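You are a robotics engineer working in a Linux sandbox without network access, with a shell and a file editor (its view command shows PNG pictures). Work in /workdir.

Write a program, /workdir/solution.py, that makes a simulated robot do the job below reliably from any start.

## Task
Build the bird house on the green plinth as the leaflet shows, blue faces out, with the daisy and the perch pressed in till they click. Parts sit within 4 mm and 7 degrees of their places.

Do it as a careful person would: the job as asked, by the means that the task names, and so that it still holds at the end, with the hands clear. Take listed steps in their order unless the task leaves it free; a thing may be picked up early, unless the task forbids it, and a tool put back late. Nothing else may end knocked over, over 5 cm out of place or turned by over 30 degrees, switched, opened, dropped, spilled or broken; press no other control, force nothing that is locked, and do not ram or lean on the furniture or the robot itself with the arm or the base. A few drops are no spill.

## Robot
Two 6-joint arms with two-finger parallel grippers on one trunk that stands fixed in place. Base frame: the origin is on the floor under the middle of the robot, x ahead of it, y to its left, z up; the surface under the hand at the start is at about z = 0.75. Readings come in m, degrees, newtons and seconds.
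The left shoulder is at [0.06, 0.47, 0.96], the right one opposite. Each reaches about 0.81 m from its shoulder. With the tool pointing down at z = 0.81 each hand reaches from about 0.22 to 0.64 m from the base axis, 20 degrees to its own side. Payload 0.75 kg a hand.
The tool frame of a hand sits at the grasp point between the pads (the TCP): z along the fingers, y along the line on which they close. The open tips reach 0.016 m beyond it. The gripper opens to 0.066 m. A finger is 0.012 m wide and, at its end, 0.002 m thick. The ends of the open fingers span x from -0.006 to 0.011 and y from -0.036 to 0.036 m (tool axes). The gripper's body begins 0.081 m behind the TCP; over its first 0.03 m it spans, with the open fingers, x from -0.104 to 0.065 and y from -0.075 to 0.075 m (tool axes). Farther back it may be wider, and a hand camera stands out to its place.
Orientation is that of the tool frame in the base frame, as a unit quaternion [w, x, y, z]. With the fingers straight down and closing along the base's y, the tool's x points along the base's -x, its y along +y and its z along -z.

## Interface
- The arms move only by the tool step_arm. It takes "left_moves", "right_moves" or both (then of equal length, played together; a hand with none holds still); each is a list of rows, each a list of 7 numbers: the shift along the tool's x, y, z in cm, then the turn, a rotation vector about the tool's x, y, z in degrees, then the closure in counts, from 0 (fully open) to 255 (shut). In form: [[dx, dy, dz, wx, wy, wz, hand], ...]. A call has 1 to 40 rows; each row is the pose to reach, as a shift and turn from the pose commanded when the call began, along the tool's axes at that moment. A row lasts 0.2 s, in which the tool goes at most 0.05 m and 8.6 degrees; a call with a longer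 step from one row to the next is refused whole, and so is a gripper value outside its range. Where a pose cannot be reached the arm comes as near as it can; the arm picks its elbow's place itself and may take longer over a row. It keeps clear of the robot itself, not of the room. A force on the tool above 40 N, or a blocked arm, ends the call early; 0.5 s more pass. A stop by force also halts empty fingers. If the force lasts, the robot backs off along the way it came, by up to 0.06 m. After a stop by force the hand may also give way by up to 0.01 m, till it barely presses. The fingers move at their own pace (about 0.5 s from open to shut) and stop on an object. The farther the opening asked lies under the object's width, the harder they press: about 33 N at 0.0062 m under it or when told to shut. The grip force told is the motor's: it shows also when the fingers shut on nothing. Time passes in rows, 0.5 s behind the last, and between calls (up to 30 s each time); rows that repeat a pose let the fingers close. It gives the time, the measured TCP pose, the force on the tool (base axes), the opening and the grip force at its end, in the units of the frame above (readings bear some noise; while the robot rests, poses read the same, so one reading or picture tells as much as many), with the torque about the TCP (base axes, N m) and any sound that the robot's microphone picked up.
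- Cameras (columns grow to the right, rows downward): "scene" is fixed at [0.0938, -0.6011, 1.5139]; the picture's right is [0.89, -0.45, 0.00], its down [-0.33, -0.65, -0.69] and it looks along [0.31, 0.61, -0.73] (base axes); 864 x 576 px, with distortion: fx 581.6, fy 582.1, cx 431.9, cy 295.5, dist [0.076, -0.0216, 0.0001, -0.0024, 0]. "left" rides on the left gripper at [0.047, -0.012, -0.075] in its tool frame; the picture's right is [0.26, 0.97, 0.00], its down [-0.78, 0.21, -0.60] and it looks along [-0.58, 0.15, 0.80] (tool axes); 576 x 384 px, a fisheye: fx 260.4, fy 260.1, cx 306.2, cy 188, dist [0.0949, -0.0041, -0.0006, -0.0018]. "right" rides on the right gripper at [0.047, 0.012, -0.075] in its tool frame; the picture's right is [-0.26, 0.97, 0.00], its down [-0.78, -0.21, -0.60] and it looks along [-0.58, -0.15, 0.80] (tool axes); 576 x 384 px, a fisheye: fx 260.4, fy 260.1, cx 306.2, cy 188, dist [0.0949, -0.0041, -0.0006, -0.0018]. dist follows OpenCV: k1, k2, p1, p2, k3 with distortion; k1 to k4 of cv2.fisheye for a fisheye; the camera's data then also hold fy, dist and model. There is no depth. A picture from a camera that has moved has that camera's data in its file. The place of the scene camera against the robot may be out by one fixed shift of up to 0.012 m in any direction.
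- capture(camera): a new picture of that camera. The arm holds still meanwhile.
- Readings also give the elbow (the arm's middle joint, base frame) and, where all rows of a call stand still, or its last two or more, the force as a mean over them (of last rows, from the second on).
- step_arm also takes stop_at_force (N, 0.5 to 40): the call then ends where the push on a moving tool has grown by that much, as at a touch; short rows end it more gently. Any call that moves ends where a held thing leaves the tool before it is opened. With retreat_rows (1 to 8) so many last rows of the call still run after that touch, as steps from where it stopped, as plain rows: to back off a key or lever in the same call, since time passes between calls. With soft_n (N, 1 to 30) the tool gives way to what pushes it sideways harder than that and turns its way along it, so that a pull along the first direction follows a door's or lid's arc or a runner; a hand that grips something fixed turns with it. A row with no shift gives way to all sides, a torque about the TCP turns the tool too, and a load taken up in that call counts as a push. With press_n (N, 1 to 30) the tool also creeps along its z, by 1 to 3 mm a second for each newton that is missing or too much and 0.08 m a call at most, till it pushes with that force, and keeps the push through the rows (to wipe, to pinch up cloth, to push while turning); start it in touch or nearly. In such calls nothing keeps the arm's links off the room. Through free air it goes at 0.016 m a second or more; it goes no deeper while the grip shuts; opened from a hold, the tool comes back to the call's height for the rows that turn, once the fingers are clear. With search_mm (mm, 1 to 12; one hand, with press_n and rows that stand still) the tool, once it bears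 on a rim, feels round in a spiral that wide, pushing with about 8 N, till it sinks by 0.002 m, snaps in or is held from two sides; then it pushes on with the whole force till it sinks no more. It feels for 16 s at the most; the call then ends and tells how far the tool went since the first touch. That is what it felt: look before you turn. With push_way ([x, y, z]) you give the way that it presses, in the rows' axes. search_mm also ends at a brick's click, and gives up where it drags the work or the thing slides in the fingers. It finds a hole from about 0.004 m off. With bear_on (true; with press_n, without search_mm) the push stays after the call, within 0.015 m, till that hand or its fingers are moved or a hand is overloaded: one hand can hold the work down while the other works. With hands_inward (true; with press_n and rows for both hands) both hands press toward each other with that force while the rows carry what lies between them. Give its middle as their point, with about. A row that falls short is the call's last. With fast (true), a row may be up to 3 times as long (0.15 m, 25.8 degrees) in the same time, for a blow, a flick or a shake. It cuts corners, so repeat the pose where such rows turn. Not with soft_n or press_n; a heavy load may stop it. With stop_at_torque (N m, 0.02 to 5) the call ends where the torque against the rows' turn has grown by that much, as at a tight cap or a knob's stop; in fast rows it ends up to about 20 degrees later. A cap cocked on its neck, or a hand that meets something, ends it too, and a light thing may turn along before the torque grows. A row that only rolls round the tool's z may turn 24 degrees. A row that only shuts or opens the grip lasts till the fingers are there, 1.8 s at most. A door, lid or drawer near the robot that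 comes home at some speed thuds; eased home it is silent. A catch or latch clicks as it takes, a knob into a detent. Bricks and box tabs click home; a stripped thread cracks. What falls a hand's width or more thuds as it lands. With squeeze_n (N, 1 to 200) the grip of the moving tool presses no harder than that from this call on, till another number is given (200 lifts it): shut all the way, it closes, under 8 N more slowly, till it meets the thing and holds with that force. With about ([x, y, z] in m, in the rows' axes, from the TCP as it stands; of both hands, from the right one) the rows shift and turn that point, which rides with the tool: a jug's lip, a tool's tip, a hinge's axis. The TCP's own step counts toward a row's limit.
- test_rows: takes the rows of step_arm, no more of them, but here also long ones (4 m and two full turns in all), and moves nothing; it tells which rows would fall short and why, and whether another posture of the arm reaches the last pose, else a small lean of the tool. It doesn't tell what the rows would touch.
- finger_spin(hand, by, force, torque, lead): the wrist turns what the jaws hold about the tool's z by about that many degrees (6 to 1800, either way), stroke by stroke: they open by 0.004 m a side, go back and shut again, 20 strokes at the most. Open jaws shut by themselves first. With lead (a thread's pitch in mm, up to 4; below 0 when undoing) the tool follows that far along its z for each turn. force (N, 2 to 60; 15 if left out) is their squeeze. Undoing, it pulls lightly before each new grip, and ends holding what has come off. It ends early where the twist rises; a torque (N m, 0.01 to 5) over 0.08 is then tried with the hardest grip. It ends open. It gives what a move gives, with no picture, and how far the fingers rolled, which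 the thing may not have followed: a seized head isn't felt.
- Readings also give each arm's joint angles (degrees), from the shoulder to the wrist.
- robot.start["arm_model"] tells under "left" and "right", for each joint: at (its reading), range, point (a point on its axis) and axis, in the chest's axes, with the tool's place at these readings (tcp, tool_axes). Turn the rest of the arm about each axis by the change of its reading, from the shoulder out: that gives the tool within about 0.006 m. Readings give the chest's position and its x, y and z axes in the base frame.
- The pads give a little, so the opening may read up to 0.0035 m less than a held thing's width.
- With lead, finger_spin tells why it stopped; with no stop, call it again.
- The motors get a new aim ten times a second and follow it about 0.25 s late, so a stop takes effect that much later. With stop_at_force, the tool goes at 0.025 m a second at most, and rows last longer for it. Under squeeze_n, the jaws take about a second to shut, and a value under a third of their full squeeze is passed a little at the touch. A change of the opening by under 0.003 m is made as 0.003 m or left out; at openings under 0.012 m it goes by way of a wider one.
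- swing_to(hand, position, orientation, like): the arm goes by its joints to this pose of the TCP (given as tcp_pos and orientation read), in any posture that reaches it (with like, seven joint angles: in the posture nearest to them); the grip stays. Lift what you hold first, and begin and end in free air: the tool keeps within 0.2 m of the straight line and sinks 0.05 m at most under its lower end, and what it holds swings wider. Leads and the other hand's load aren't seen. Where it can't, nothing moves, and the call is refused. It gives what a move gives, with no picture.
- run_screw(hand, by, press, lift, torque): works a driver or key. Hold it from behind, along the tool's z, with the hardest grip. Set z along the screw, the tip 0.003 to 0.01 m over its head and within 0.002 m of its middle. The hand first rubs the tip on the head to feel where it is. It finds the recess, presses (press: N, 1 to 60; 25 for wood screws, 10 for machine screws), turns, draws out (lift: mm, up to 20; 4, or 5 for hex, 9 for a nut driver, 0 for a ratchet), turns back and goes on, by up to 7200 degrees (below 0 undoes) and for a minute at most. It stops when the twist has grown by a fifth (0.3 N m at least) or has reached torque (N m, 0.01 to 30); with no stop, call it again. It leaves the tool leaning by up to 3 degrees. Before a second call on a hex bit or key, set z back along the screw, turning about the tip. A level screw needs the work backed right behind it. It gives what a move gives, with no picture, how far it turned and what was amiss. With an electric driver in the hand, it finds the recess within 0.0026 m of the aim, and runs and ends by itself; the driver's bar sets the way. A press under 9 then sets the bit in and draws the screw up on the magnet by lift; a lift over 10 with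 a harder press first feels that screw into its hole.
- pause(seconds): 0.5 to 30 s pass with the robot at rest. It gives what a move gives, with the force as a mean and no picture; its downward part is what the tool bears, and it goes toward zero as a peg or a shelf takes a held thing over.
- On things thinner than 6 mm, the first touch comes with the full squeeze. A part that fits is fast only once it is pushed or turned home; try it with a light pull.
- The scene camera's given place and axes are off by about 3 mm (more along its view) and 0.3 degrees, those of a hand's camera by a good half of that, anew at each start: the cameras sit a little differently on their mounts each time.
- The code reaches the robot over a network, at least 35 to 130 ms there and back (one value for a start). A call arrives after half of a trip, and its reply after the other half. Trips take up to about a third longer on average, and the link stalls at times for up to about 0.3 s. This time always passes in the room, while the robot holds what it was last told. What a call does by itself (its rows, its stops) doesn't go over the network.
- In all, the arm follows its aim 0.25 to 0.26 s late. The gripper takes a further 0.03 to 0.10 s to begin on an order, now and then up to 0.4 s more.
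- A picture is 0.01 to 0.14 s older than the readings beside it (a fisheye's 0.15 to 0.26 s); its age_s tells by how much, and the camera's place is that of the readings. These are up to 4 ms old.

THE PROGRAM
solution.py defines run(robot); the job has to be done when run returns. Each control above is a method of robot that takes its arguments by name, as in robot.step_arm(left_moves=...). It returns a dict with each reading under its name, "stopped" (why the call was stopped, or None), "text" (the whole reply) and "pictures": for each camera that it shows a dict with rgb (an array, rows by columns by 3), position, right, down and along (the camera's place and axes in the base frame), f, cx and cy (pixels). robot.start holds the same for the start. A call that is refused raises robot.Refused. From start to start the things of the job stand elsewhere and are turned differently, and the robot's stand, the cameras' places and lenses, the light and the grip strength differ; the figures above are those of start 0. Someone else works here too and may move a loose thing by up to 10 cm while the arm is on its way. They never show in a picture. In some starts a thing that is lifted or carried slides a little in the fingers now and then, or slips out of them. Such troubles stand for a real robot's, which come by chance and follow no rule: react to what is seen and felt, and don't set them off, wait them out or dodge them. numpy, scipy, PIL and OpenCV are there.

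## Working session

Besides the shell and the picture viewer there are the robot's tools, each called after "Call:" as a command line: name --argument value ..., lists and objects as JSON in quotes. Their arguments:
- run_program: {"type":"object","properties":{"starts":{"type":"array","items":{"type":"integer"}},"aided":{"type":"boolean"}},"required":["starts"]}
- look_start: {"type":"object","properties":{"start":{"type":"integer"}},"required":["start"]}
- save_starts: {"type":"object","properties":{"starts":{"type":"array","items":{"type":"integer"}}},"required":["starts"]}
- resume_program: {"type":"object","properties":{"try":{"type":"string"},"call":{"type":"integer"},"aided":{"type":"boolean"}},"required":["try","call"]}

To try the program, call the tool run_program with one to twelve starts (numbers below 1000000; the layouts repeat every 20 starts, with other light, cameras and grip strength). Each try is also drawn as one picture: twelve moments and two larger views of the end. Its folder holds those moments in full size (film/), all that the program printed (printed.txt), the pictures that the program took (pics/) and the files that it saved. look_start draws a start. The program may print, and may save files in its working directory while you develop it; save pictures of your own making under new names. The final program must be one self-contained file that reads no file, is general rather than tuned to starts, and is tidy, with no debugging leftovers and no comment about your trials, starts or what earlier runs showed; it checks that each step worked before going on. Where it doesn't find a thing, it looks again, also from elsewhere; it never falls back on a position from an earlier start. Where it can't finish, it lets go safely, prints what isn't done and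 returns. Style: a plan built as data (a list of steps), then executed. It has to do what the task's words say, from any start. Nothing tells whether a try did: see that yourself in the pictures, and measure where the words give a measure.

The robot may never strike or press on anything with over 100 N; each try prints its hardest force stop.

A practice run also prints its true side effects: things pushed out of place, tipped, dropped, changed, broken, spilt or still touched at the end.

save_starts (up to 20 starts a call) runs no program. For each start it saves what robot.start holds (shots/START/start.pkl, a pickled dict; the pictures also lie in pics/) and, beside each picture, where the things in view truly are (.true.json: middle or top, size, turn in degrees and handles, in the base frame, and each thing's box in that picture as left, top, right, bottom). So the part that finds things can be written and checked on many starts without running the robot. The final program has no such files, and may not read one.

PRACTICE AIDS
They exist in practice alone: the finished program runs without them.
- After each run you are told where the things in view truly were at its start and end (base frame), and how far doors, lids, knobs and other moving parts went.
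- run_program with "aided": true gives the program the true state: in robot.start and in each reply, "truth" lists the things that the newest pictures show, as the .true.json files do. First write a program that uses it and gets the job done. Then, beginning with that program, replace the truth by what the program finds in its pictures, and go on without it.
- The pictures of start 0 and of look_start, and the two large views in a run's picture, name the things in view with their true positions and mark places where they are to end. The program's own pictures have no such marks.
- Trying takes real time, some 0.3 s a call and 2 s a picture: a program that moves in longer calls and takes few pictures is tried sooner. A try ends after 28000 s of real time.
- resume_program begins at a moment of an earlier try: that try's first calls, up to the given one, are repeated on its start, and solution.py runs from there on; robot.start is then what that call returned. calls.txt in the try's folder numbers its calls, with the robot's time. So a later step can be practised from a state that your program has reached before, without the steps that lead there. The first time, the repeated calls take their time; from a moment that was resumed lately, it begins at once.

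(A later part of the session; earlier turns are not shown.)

```bash
cd /workdir; wc -l src/*; cat src/50*
```

```text
    40 src/00_head.py
    73 src/10_geometry.py
   259 src/20_shapes.py
   245 src/30_vision.py
    75 src/40_belief.py
   111 src/50_linkage.py
   149 src/60_arm.py
   128 src/65_planning.py
   268 src/70_scene.py
   152 src/72_search.py
    80 src/74_survey.py
   230 src/76_grips.py
    90 src/78_handling.py
   119 src/79_plinth.py
   240 src/80_fitting.py
    88 src/82_pressing.py
    91 src/85_recovery.py
   123 src/90_plan.py
  2561 total
# ------------------------------------------------------------------------------ the arms' geometry

UPPER_ARM, FOREARM, HAND = np.array([0.05955, 0, 0.3]), 0.3, 0.1997
JOINT_AXES = np.array([Z, Y, Y, Z, Y, Z])
JOINT_PLACES = np.array([0 * Z, 0 * Z, UPPER_ARM, FOREARM * Z, 0 * Z, HAND * Z])
# The working range keeps off the joints' stops, the stretched elbow and the straight wrist.
LOWEST = np.array([-100, -80, 32, -150, 14, -166]) * DEG
HIGHEST = np.array([100, 62, 165, 150, 119, 166]) * DEG
WIDEST = 0.066


def draw_finger(side):
    """A finger in the tool's frame, with its pad in the plane y = 0."""
    blade = [(16, 0, 8, 0, 2), (6, -5, 11, 0.8, 6.5), (-42, -23, 21, 6, 26), (-56, -24, 21, 7.5, 26)]
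    root = [(-37, 0, 22, 5.5, 24), (-46, -24, 29, 6.5, 26), (-56, -24, 27, 7.5, 26), (-74, -20, 21, 7.5, 26)]
    finger = Shape(5)
    for sections in (blade, root):
        finger.solid(np.array([(x, side * y, z) for z, *xy in sections for x, y in product(xy[:2], xy[2:])]))
    return finger.done()


def draw_palm(side):
    palm = Shape(12).block(rectangle(0, 0, 42, 152), -100, -78).block(rectangle(-12, 0, 52, 44), -138, -86)
    return palm.block(rectangle(-70, 0, 68, 44), -143, -104).block(rectangle(44, 15 * side, 44, 24), -95, -71).done()


FINGERS = draw_finger(1), draw_finger(-1)
WRIST = Shape(18).block(rectangle(0, 0, 58, 58), -22, 66).done()
LOWER_LINK = Shape(22).block(rectangle(0, 0, 60, 64), -30, 300).done()
UPPER_LINK = Shape(30).block(rectangle(15, 0, 100, 80), -100, 330).done()


class Linkage:
    """An arm's kinematics, and how its joints truly stand for what they read."""

    def __init__(self, belief, shoulder):
        self.belief, self.shoulder = belief, np.array(shoulder)
        self.palm = draw_palm(-np.sign(shoulder[1]))
        self.read = np.zeros(6)
        self.errors = np.zeros(12)
        self.index = belief.enlist(self, np.r_[np.full(6, 2.0), 0, 0.1, 0.1, 0.3, 0.3, 0] * DEG)

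    def links(self, joints):
        """The frame after each joint; the last is the tool's."""
        T, frames = shift(self.shoulder), []
        for i, (axis, place) in enumerate(zip(JOINT_AXES, JOINT_PLACES)):
            T = T @ shift(place) @ turn(axis, joints[..., i])
            frames.append(T)
        return frames

    def tool(self, joints):
        return self.links(joints)[-1]

    def solve(self, T):
        """The joint angles for tool poses, NaN where the wrist is out of reach."""
        x, y, z = np.moveaxis(T[..., :3, 3] - HAND * T[..., :3, 2] - self.shoulder, -1, 0)
        upper, kink = length(UPPER_ARM), np.arctan2(UPPER_ARM[0], UPPER_ARM[2])
        cosine = (x * x + y * y + z * z - upper ** 2 - FOREARM ** 2) / (2 * upper * FOREARM)
        bend = np.arccos(np.clip(cosine, -1, 1))
        waist = np.arctan2(y, x)
        lift = np.arctan2(np.hypot(x, y), z) - np.arctan2(FOREARM * np.sin(bend), upper + FOREARM * np.cos(bend))
        W = turn(Y, -lift - bend) @ turn(Z, -waist) @ T
        joints = np.stack([waist, lift - kink, bend + kink, np.arctan2(W[..., 1, 2], W[..., 0, 2]),
                           np.arccos(W[..., 2, 2].clip(-1, 1)), np.arctan2(W[..., 2, 1], -W[..., 2, 0])], -1)
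        return np.where((np.abs(cosine) < 1)[..., None], joints, np.nan)

    def screws(self, joints):
        """The twist about the base frame's origin that each joint gives, in columns."""
        return np.array([adjoint(T)[:, 3:] @ axis for T, axis in zip(self.links(joints), JOINT_AXES)]).T

    def weight(self, joints):
        """The torque that the arm's weight puts on each joint."""
        frames, torques = self.links(joints), np.zeros(np.shape(joints))
        for link, place, newtons in ((1, UPPER_ARM / 2, 8), (2, FOREARM * Z / 2, 8), (5, -0.11 * Z, 9)):
            centre = carry(frames[link], place[None])[..., 0, :]
            for i, T in enumerate(frames[:link + 1]):
                moment = np.cross(centre - T[..., :3, 3], -newtons * Z)
                torques[..., i] += (moment * (T[..., :3, :3] @ JOINT_AXES[i])).sum(-1)
        return torques

    def excess(self, joints):
        """How far the joints stand beyond their readings: each has an offset, and bends under weight."""
        return self.errors[:6] + self.errors[6:] * self.weight(joints)

    def note(self, T):
        self.read = self.solve(T)
        self.effects = np.c_[np.eye(6), np.diag(self.weight(self.read))]

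    def joints(self):
        return self.read + self.effects @ self.errors

    def pose(self):
        return self.tool(self.joints())

    def jacobian(self):
        rows = np.zeros((6, len(self.belief.covariance)))
        rows[:, self.index] = self.screws(self.joints()) @ self.effects
        return rows

    def correct(self, step):
        self.errors = self.errors + step

    def hand_pieces(self, T, opening):
        return [(self.palm, T)] + [(finger, T @ shift(np.multiply.outer(side * opening / 2, Y)))
                                   for finger, side in zip(FINGERS, (1, -1))]

    def pieces(self, joints, opening):
        """The arm's shapes with their poses."""
        frames = self.links(joints)
        return self.hand_pieces(frames[5], opening) + [
            (WRIST, frames[4]), (LOWER_LINK, frames[2]), (UPPER_LINK, frames[1])]
```

```bash
cd /workdir; cat src/60*
```

```text
# ------------------------------------------------------------------------------------ moving an arm

JOINT_STIFFNESS = np.array([66, 280, 280, 62, 140, 50])
FRICTION_LAG = np.array([0.11, 0.28, 0.13, 0.11, 0.11, 0.14]) * DEG
LAG_PER_TORQUE = 0.068 * DEG
SAG_PER_TORQUE = np.array([0, 0.145, 0.125, 0.75, 0.2, 0]) * DEG
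MODEL_ERROR = spread(0.7, 0.15)
LONGEST_LEAD = 0.064
PAD_GIVE = 1.1 * MM
PAD = np.array([3, 0, 6]) * MM


class Arm:
    """One arm: its readings, its command, and the estimated frames of its hand and camera.

    The joints are springs with friction. Commands lead the way by what the friction holds back, and
    lie beyond the wanted pose by what it takes to push.
    """

    def __init__(self, scene, name):
        self.scene, self.name, belief, start = scene, name, scene.belief, scene.robot.start
        self.linkage = Linkage(belief, np.add(start["arm_model"][name]["point"][1], start["chest position"]))
        self.hand = Frame(belief, self.linkage, SAME, MODEL_ERROR)
        self.cast = None
        self.lens = View(start["pictures"][name], np.zeros(2))
        self.closure = 0
        self.load, self.grip = None, None
        self.adrift = True
        self.trim = np.zeros(6)
        self.note(start)
        self.command = self.reading
        mount = inverse(self.reading) @ camera_reading(start["pictures"][name])
        self.camera = Frame(belief, self.hand, mount, spread([1.2, 1.2, 2.2], 0.2))

    def note(self, reply):
        """Takes in a reply's readings. What was learnt of the hand's local error fades as it travels."""
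        before, self.reply = self.linkage.read, reply
        self.reading = pose(Rotation.from_quat(np.roll(reply[f"{self.name}_orientation"], -1)).as_matrix(),
                            reply[f"{self.name}_tcp_pos"])
        self.opening, self.force = reply[f"{self.name}_width"], np.array(reply[f"{self.name}_ft_force"])
        self.linkage.note(self.reading)
        travel = length(self.linkage.read - before)
        kept = np.exp(-travel / (40 * DEG)) * (0.97 if travel > 0.3 * DEG else 0.998)
        self.trim *= kept ** 2
        self.hand.local = motion(kept * twist(self.hand.local))
        self.hand.fade(kept)
        self.hand.loosen(MODEL_ERROR * np.sqrt(1 - kept ** 2))

    def joints(self):
        return self.linkage.solve(self.hand.pose())

    def empty(self):
        return self.opening < 2 * MM

    def pieces(self):
        return self.linkage.pieces(self.joints(), self.opening)

    def anchor(self):
        """Makes the commanded pose a known one; rows count from it. In a tight spot that has to wait."""
        self.command, self.adrift = self.linkage.tool(self.holding(self.linkage.read)), True
        quaternion = np.roll(Rotation.from_matrix(self.command[:3, :3]).as_quat(), 1)
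        with suppress(Trouble):
            self.scene.call("swing_to", hand=self.name, position=self.command[:3, 3].tolist(),
                            orientation=quaternion.tolist(), like=self.reply[f"{self.name}_joint angles"])
            self.adrift = False

    def send(self, aims, **options):
        """Commands joint angles, a row each, with rows added where the steps are too long."""
        if not np.isfinite(aims).all():
            raise Trouble(f"the {self.name} arm does not reach that far")
        poses = [self.command]
        for T in self.linkage.tool(np.array(aims)):
            way, angle = apart(poses[-1], T)
            poses += list(between(poses[-1], T, int(max(way / 0.048, angle / (8.4 * DEG))) + 1))
        for chunk in np.array_split(poses[1:], (len(poses) + 19) // 21):
            steps = twist(inverse(self.command) @ chunk)
            rows = np.c_[steps[:, :3] * 100, steps[:, 3:] / DEG].tolist()
            self.scene.call("step_arm", **{f"{self.name}_moves": [[*row, self.closure] for row in rows]}, **options)
            self.command = chunk[-1]
            if self.reply["stopped"] or "out of reach" in self.reply["text"]:
                reason = self.reply["stopped"] or "out of reach"
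                for arm in self.scene.arms:
                    arm.anchor()
                raise Trouble(f"the {self.name} arm was held up: {reason}")
            if self.load and self.empty():
                raise Trouble(f"the {self.load.kind} slipped out of the fingers")

    def to_readings(self, joints):
        """What the joints will read when they truly stand so."""
        joints = self.linkage.solve(self.linkage.tool(joints) @ inverse(self.hand.local))
        return joints - self.linkage.excess(joints - self.linkage.excess(joints))

    def holding(self, readings):
        """The command that holds the joints at these readings."""
        return readings - SAG_PER_TORQUE * self.linkage.weight(readings) + self.trim

    def give(self, joints, force, point):
        """How far the command has to lie beyond the joints for a force at a point."""
        give = self.linkage.screws(joints).T @ np.r_[force, np.cross(point, force)] / JOINT_STIFFNESS
        most = LONGEST_LEAD / max(0.56, length((point - self.linkage.shoulder)[:2]))
        return give.clip(-most, most)

    def follow(self, joints, push=0.0, relax=True):
        """Goes through true joint angles, a row each, and comes to rest. A push is given as from give."""
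        wanted = self.to_readings(joints)
        lag, aims = np.zeros(6), []
        for q, step in zip(wanted, np.diff(wanted, axis=0, prepend=[self.linkage.read])):
            most = FRICTION_LAG + LAG_PER_TORQUE * np.abs(self.linkage.weight(q))
            lag = np.clip(lag + 12 * step, -most, most)
            aims.append(self.holding(q) + lag)
        aims = np.array(aims) + push
        self.send([*aims, aims[-1], aims[-1], *([self.holding(wanted[-1])] if relax else [])])
        return wanted[-1] - self.linkage.read

    def line(self, T, step=0.015):
        """True joint angles along the straight way to a hand pose."""
        way, angle = apart(self.hand.pose(), T)
        return self.linkage.solve(between(self.hand.pose(), T, int(max(way, angle * 0.15) / step) + 1))

    def move(self, T, step=0.015, within=np.inf, point=PAD):
        """Goes straight to a hand pose, and corrects until a point of the hand is near enough or meets something."""
        free, left = self.force, self.follow(self.line(T, step))
        for _ in range(4):
            short, = carry(T, point[None]) - carry(self.hand.pose(), point[None])
            if length(short) < within:
                break
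            if (free - self.force) @ unit(short) > 10:
                return self.ease()
            self.trim += 0.7 * np.clip(left, -0.4 * DEG, 0.4 * DEG)
            left = self.follow(self.line(T))

    def press(self, poses, force):
        """Moves the load through poses, pushing with a force at its foot."""
        joints = self.linkage.solve(np.array(poses) @ inverse(self.load.local))
        pushes = [self.give(q, force, T[:3, 3]) for q, T in zip(joints, poses)]
        self.follow(joints, np.array(pushes), relax=False)

    def bear(self, force):
        """Pushes with the pads from where the hand is."""
        joints, pads = self.joints(), carry(self.hand.pose(), PAD[None])[0]
        self.follow(np.array([joints] * 2), self.give(joints, force, pads), relax=False)

    def ease(self):
        """Stops pushing: the command goes to where the arm is."""
        self.send([self.holding(self.linkage.read)] * 2)

    def set_opening(self, opening):
        self.closure = int(np.clip(round(255 * (1 - opening / WIDEST)), 0, 255))
        self.send([self.linkage.solve(self.command)] * 4)
```

```bash
cd /workdir; cat src/82*; cat src/80*
```

```text
# ---------------------------------------------------------------------------------------- push fits
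# The house is too light to stand against the push. So the free hand takes a gable by its top, bears
# down on it and pushes back.

PUSHES = range(6, 31, 3)


def counter(push):
    """The force of the steadying hand against a push."""
    return -24 * Z - 0.45 * push


def steadying(scene, ways):
    """A gable, and a grip by which the free hand can hold it while the other works on these entries.

    The robot keeps the arms' commands apart, and these lie well beyond the hands when they push.
    """
    arm, holder, hole = ways[0].arm, scene.other(ways[0].arm), ways[0].target(0)
    push, joints = -24 * hole[:3, 2], ways[0].joints([hole])[0]
    give = arm.give(joints, push, hole[:3, 3])
    reserved = [piece for share in (0, 0.5, 1) for piece in arm.linkage.pieces(joints + share * give, arm.opening)[:5]]
    needed, options = swept(ways), []
    for gable in scene.all("drilled gable") + scene.all("plain gable"):
        grips = GRIPS[gable.kind]
        costs = holding_costs(scene.fixtures(gable), holder, grips, gable.pose()[None]) + grips.cost
        for index in zip(*np.nonzero(np.isfinite(costs))):
            grip = grips[index]
            hands = gable.pose() @ rising(grip.pose, 0, -grip.standoff)
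            joints = holder.linkage.solve(hands)
            pushing = joints[0] + holder.give(joints[0], counter(push), hands[0, :3, 3])
            if Passage(holder, needed, grip.opening).gaps(joints).min() > 0.01:
                gap = Passage(holder, reserved, grip.width).gaps(np.array([joints[0], pushing])).min()
                options.append((costs[index] + 6 * np.exp(-gap / 0.012), gable, grip))
    if not options:
        raise Trouble(f"the {holder.name} hand finds no place to hold the house")
    return min(options, key=lambda option: option[0])[1:]


def press_home(scene, entry):
    """Pushes harder step by step, till the part clicks or skids."""
    arm, holder, heard = entry.arm, scene.other(entry.arm), scene.clicks
    way, start = -entry.target(0)[:3, 2], entry.part.pose()

    def push(force):
        holder.bear(counter(force * way))
        arm.press([entry.part.pose() @ shift(-MM * Z)] * 2, force * way)

    for force in PUSHES:
        push(force)
        moved = (inverse(start) @ entry.part.pose())[:3, 3]
        if scene.clicks > heard or moved[2] < -0.022 or length(moved[:2]) > 0.005:
            break
    push(force / 3)


def try_entry(scene, entry):
    """Brings the part into its hole and presses, while the other hand holds the house."""
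    arm, holder, (plinth,) = entry.arm, scene.other(entry.arm), scene.all("plinth")
    holder.bear(counter(-PUSHES[0] * entry.target(0)[:3, 2]))
    measure(scene, arm, entry.seat, entry.part)
    stand = holder.hand.pose() @ shift(PAD)
    with suppress(Trouble):
        entry.hover()
        entry.enter()
        if entry.offset() < 6 * MM:
            press_home(scene, entry)
    arm.ease()
    slid = (holder.hand.pose() @ shift(PAD) - stand)[:3, 3] * [1, 1, 0]
    plinth.put(scene.table, shift(slid) @ plinth.pose(), SLIDE)


def press_in(scene, arm, seat):
    """Presses the held part into its hole in the gable till it is heard to click."""
    before, heard = [], scene.clicks
    approach(scene, entries(scene, arm, seat)[0])
    for _ in range(2):
        for _ in range(2):
            watch(scene, entries(scene, arm, seat), before)
        ways = entries(scene, arm, seat)
        ways[0].hover()
        pinch(scene, scene.other(arm), *steadying(scene, ways))
        for entry in (ways * 3)[:3]:
            if scene.clicks == heard:
                try_entry(scene, entry)
        let_go(scene.other(arm))
        if scene.clicks > heard:
            return
    raise Trouble(f"the {arm.load.kind} does not click in")
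# ------------------------------------------------------------------------------------ fitting parts
# The arms are less exact than the fits. So a part goes in tilted, one corner first: that corner is
# pushed into the opening's corner, and the part is then wiggled upright.

@dataclass
class Fit:
    """How a kind of part enters its opening. Pairs are along the part's x and y, in millimetres and degrees."""
    depth: float
    corner: tuple
    tilt: tuple
    inset: tuple
    sink: float
    wiggle: float
    sideways: float = 1.0
    grooved: bool = False


FITS = {
    "post": Fit(20, (11, 11), (8, 8), (3.5, 3.5), 2.6, 2),
    "wall": Fit(95, (43, 3), (0, 12), (0, 2.2), 1.0, 1, grooved=True),
    "plain gable": Fit(95, (43, 3), (3, 12), (1, 2.2), 1.0, 1, grooved=True),
    "drilled gable": Fit(95, (43, 3), (3, 12), (1, 2.2), 1.0, 1, grooved=True),
    "fence": Fit(20, (30, 3), (5, 12), (3, 2.2), 0.9, 1.5),
    "perch": Fit(5, (2.8, 2.8), (9, 9), (2.7, 2.7), 3, 3, 2),
    "daisy": Fit(5, (9.2, 9.2), (5, 5), (2.7, 2.7), 3.5, 3, 2),
    "roof": Fit(6, (50, 50), (0, 0), (0, 0), 5, 0.5),
}


def measure(scene, arm, seat, part):
    """Looks anew at the house, a seat's base and a part, with both cameras."""
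    plinth, = scene.all("plinth")
    for thing in [plinth, *(thing for thing in scene.things if thing.parent is plinth)]:
        thing.sink_back()
        thing.unsettle()
    if part is arm.load:
        part.unsettle(np.clip(length(part.local[:3, 3] - PAD) / 0.05, 0.3, 1))
    photos = scene.observe(scene.arms, [seat.base, part])
    for things in ([seat.base, *scene.riders(seat.base)], [part]):
        if not shown(photos, *things):
            raise Missing(things[0])


@dataclass
class Seat:
    """Where a part belongs on another thing."""
    base: Thing
    local: np.ndarray

    def pose(self):
        return self.base.pose() @ self.local

    def error(self, part):
        """How far a part's middle is from its place here, and by what angle it is turned."""
        T = self.pose()
        if part.kind in SNAPPING:
            return apart(T, part.pose())[0], length(T[:3, 2] - part.pose()[:3, 2])
        ways, angles = apart(T @ SYMMETRIES.get(part.kind, SAME[None]), part.pose(), part.shape.middle)
        return ways[angles.argmin()], angles.min()

    def withdraw(self, arm):
        """Draws a held part straight back if it is in this seat or close before it."""
        place, clear = (inverse(self.pose()) @ arm.load.pose())[:3, 3], FITS[arm.load.kind].depth * MM + 0.025
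        if length(place[:2]) < 0.02 and -0.02 < place[2] < clear - 0.005:
            arm.move(shift((clear - place[2]) * self.pose()[:3, 2]) @ arm.hand.pose(), 0.008)


class Entry:
    """The way of a held part into its seat, by one of its corners. Heights count from the seat."""

    def __init__(self, arm, seat, sides):
        self.arm, self.part, self.seat = arm, arm.load, seat
        self.fit = fit = FITS[self.part.kind]
        self.sides, self.rim = np.array([*sides, 0]), fit.depth * MM
        self.corner, self.inset = (self.sides * [*pair, 0] * MM for pair in (fit.corner, fit.inset))
        self.tilt = self.sides * [*fit.tilt, 0] * DEG
        # Posts give way to a push along a panel, and its far edge would then miss its groove.
        self.firm = Y if fit.grooved else X + Y

    def target(self, height, tilt=0.0, inset=0.0, yaw=0.0):
        return (self.seat.pose() @ shift(height * Z - inset * self.inset)
                @ turn(np.cross(Z, tilt * self.tilt), 1, self.corner) @ turn(Z, yaw * DEG, self.corner))

    def heights(self):
        """How high the leading corner and the opposite one are."""
        return carry(inverse(self.target(0)) @ self.part.pose(), np.array([self.corner, -self.corner]))[:, 2]

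    def offset(self):
        """How far the part's end is off the opening's axis."""
        return length((inverse(self.target(0)) @ self.part.pose())[:2, 3])

    def inside(self):
        return self.heights().max() < self.rim - 1.5 * MM and self.offset() < (8 if self.fit.grooved else 6) * MM

    def joints(self, poses):
        return self.arm.linkage.solve(np.array(poses) @ inverse(self.part.local))

    def postures(self):
        return self.joints([self.target(self.rim + 0.015, 1, 1), self.target(self.rim, 1),
                            self.target(self.rim), self.target(self.rim / 2), self.target(0)])

    def press(self, poses, sideways, down):
        force = self.firm * np.sign(self.tilt) * sideways - down * Z
        self.arm.press(poses, self.target(0)[:3, :3] @ force)

    def wiggle(self, start, end, tilts, sideways, down):
        yaws = self.fit.wiggle * np.array([0.5, 1, 0.5, -0.3, -1, -0.5, 0.3, 0])
        heights, tilts = np.linspace(start, end, 9)[1:], np.linspace(*tilts, 9)[1:]
        poses = [self.target(h, tilt * self.firm, 0, yaw) for h, tilt, yaw in zip(heights, tilts, yaws)]
        self.press(poses, sideways, down)

    def hover(self):
        arm, grip = self.arm, inverse(self.part.local)
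        if self.heights().min() < self.rim + 3 * MM:
            rise = self.target(0)[:3, 2] * (self.rim + 6 * MM - self.heights().min())
            arm.move(shift(rise) @ arm.hand.pose(), 0.005)
        corner, = carry(self.part.local, self.corner[None])
        arm.move(self.target(self.rim + 4 * MM, 1, 1) @ grip, 0.005, 1.2 * MM, corner)

    def enter(self):
        floor = self.rim - self.fit.sink * MM
        for down in (1, 3, 5):
            self.press(between(self.part.pose(), self.target(floor, 1, 1), 3), 0, down)
            if self.heights()[0] < floor + 0.6 * MM:
                break
        if self.fit.grooved:
            self.press(between(self.part.pose(), self.target(floor, Y, Y - X), 4), 0, 1)
        for tilts in ((1, 1), (1, 0.66), (0.66, 0.33), (0.33, 0), (0, 0)):
            floor = max(0, min(floor, self.heights()[0] - MM))
            self.wiggle(floor, floor, tilts, self.fit.sideways, 1)

    def rock(self):
        """Leans a panel to and fro with its posts, so that an edge that rides on a groove's lip drops in."""
        height = self.heights().mean()
        leans = np.array([1, 2, 3, 3, 2, 0.5, -1, -2, -3, -3, -2, -1, 0]) * DEG
        self.press([self.target(height) @ turn(X, lean, -(height + 0.012) * Z) for lean in leans], 0, 0)

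    def push_down(self, end):
        stalls = 0
        while self.heights()[0] > end + 0.8 * MM and stalls < 3:
            height = self.heights()[0]
            step = min(height - end, np.clip(0.7 * (self.rim - height), 0.003, 0.012))
            if stalls:
                self.wiggle(height, height - min(step, 0.003), (0, 0), 0, 1 + 3 * stalls)
            else:
                self.press([self.target(h) for h in np.linspace(height, height - step, 4)[1:]], 0, 2)
            stalls = stalls + 1 if height - self.heights()[0] < 0.3 * min(step, 0.004) else 0

    def push_home(self):
        if self.fit.grooved:
            self.push_down(0.038)
            self.rock()
        self.push_down(0)
        self.arm.ease()


def entries(scene, arm, seat):
    """The ways by which the held part can go in, the handiest first.

    A round part leads with its upper rim: the gable then rides up on it and centres itself.
    """
    options = [(sides, 0) for sides in product((1, -1), repeat=2)]
    if arm.load.kind in SNAPPING:
        up = np.arctan2(*seat.pose()[2, 1::-1]) / DEG
        angles = np.array([0, 20, -20, 60, -60, 120, -120, 180])
        options = zip(arc(0, 0, np.sqrt(2), up + angles), np.abs(angles) / 30)
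    room, ways = Passage(arm, scene.fixtures(), arm.opening), []
    for sides, cost in options:
        postures = (way := Entry(arm, seat, sides)).postures()
        tightness = 4 * np.exp(-room.gaps(postures[:2]).min().clip(-0.1) / 0.004)
        ways.append((cost + strain(postures).max() + tightness, way))
    ways.sort(key=lambda way: way[0])
    if ways[0][0] > 50:
        raise Trouble(f"the {arm.load.kind} cannot be tilted over its place")
    return [way for cost, way in ways if cost < ways[0][0] + 1.5]


def approach(scene, entry):
    """Brings the held part before its opening."""
    if entry.offset() > 0.012 or entry.heights().min() > entry.rim + 0.03:
        scene.go(entry.arm, entry.joints([entry.target(entry.rim + 0.02, 1, 1)])[0])


def swept(ways):
    """The room that the working arm needs for these entries."""
    arm = ways[0].arm
    room = [piece for way in ways for joints in way.postures()
            for piece in arm.linkage.pieces(joints, arm.grip.opening)[:5]]
    return room + [(arm.load.shape, ways[0].target(height)) for height in (0, ways[0].rim + 0.015)]


def watch(scene, ways, before):
    """Brings the free hand's camera to the opening, out of the working arm's way, and looks."""
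    entry, arm = ways[0], ways[0].arm
    corners = level(rectangle(0, 0, *np.multiply(entry.fit.corner, 2) + 2), -1) * MM
    places = carry(np.array([entry.target(entry.rim + 3 * MM), entry.part.pose()]), corners).reshape(-1, 3)
    watcher, distance = scene.other(arm), 0.11 + 2 * length(entry.corner)
    before.append(scene.face(watcher, places.mean(0), distance, [entry.part], before, places, swept(ways), steep=0))
    measure(scene, arm, entry.seat, entry.part)


def insert(scene, arm, seat):
    """Works the held part into its seat on the plinth.

    A part that sticks deep in is let go, to be taken anew: a pull on it would lift the house.
    """
    before = []
    arm.load.homes.append(seat)
    approach(scene, entries(scene, arm, seat)[0])
    for attempt in range(10):
        if attempt % 3 == 0:
            watch(scene, entries(scene, arm, seat), before)
        ways = entries(scene, arm, seat)
        entry = ways[attempt % len(ways)]
        stuck = entry.inside() and attempt and attempt % 2 == 0
        if stuck and entry.heights().max() < entry.rim - 0.025:
            return
        if stuck or not entry.inside():
            entry.hover()
            entry.enter()
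            arm.ease()
            measure(scene, arm, seat, arm.load)
        if entry.inside():
            entry.push_home()
            measure(scene, arm, seat, arm.load)
            if max(entry.heights().mean(), entry.offset()) < (3.8 if attempt else 3) * MM:
                return
    raise Trouble(f"the {arm.load.kind} does not go in")


def leave(scene, arm, seat):
    """Lets go of a part in its seat, and sees that it stays."""
    part = arm.load
    M = inverse(seat.pose()) @ part.pose()
    spin, fall = (heading(M), 0) if part.kind in SNAPPING else (0, max(M[2, 3] - 2 * MM, 0) / 2)
    doubt = spread([0.5, 0.5, 0.5 + fall / MM], [0.7, 0.7, 3 if spin else 0.7])
    part.put(seat.base, seat.pose() @ shift(fall * Z) @ turn(Z, spin), doubt)
    part.rest = seat.local
    let_go(arm)
    measure(scene, arm, seat, part)
```

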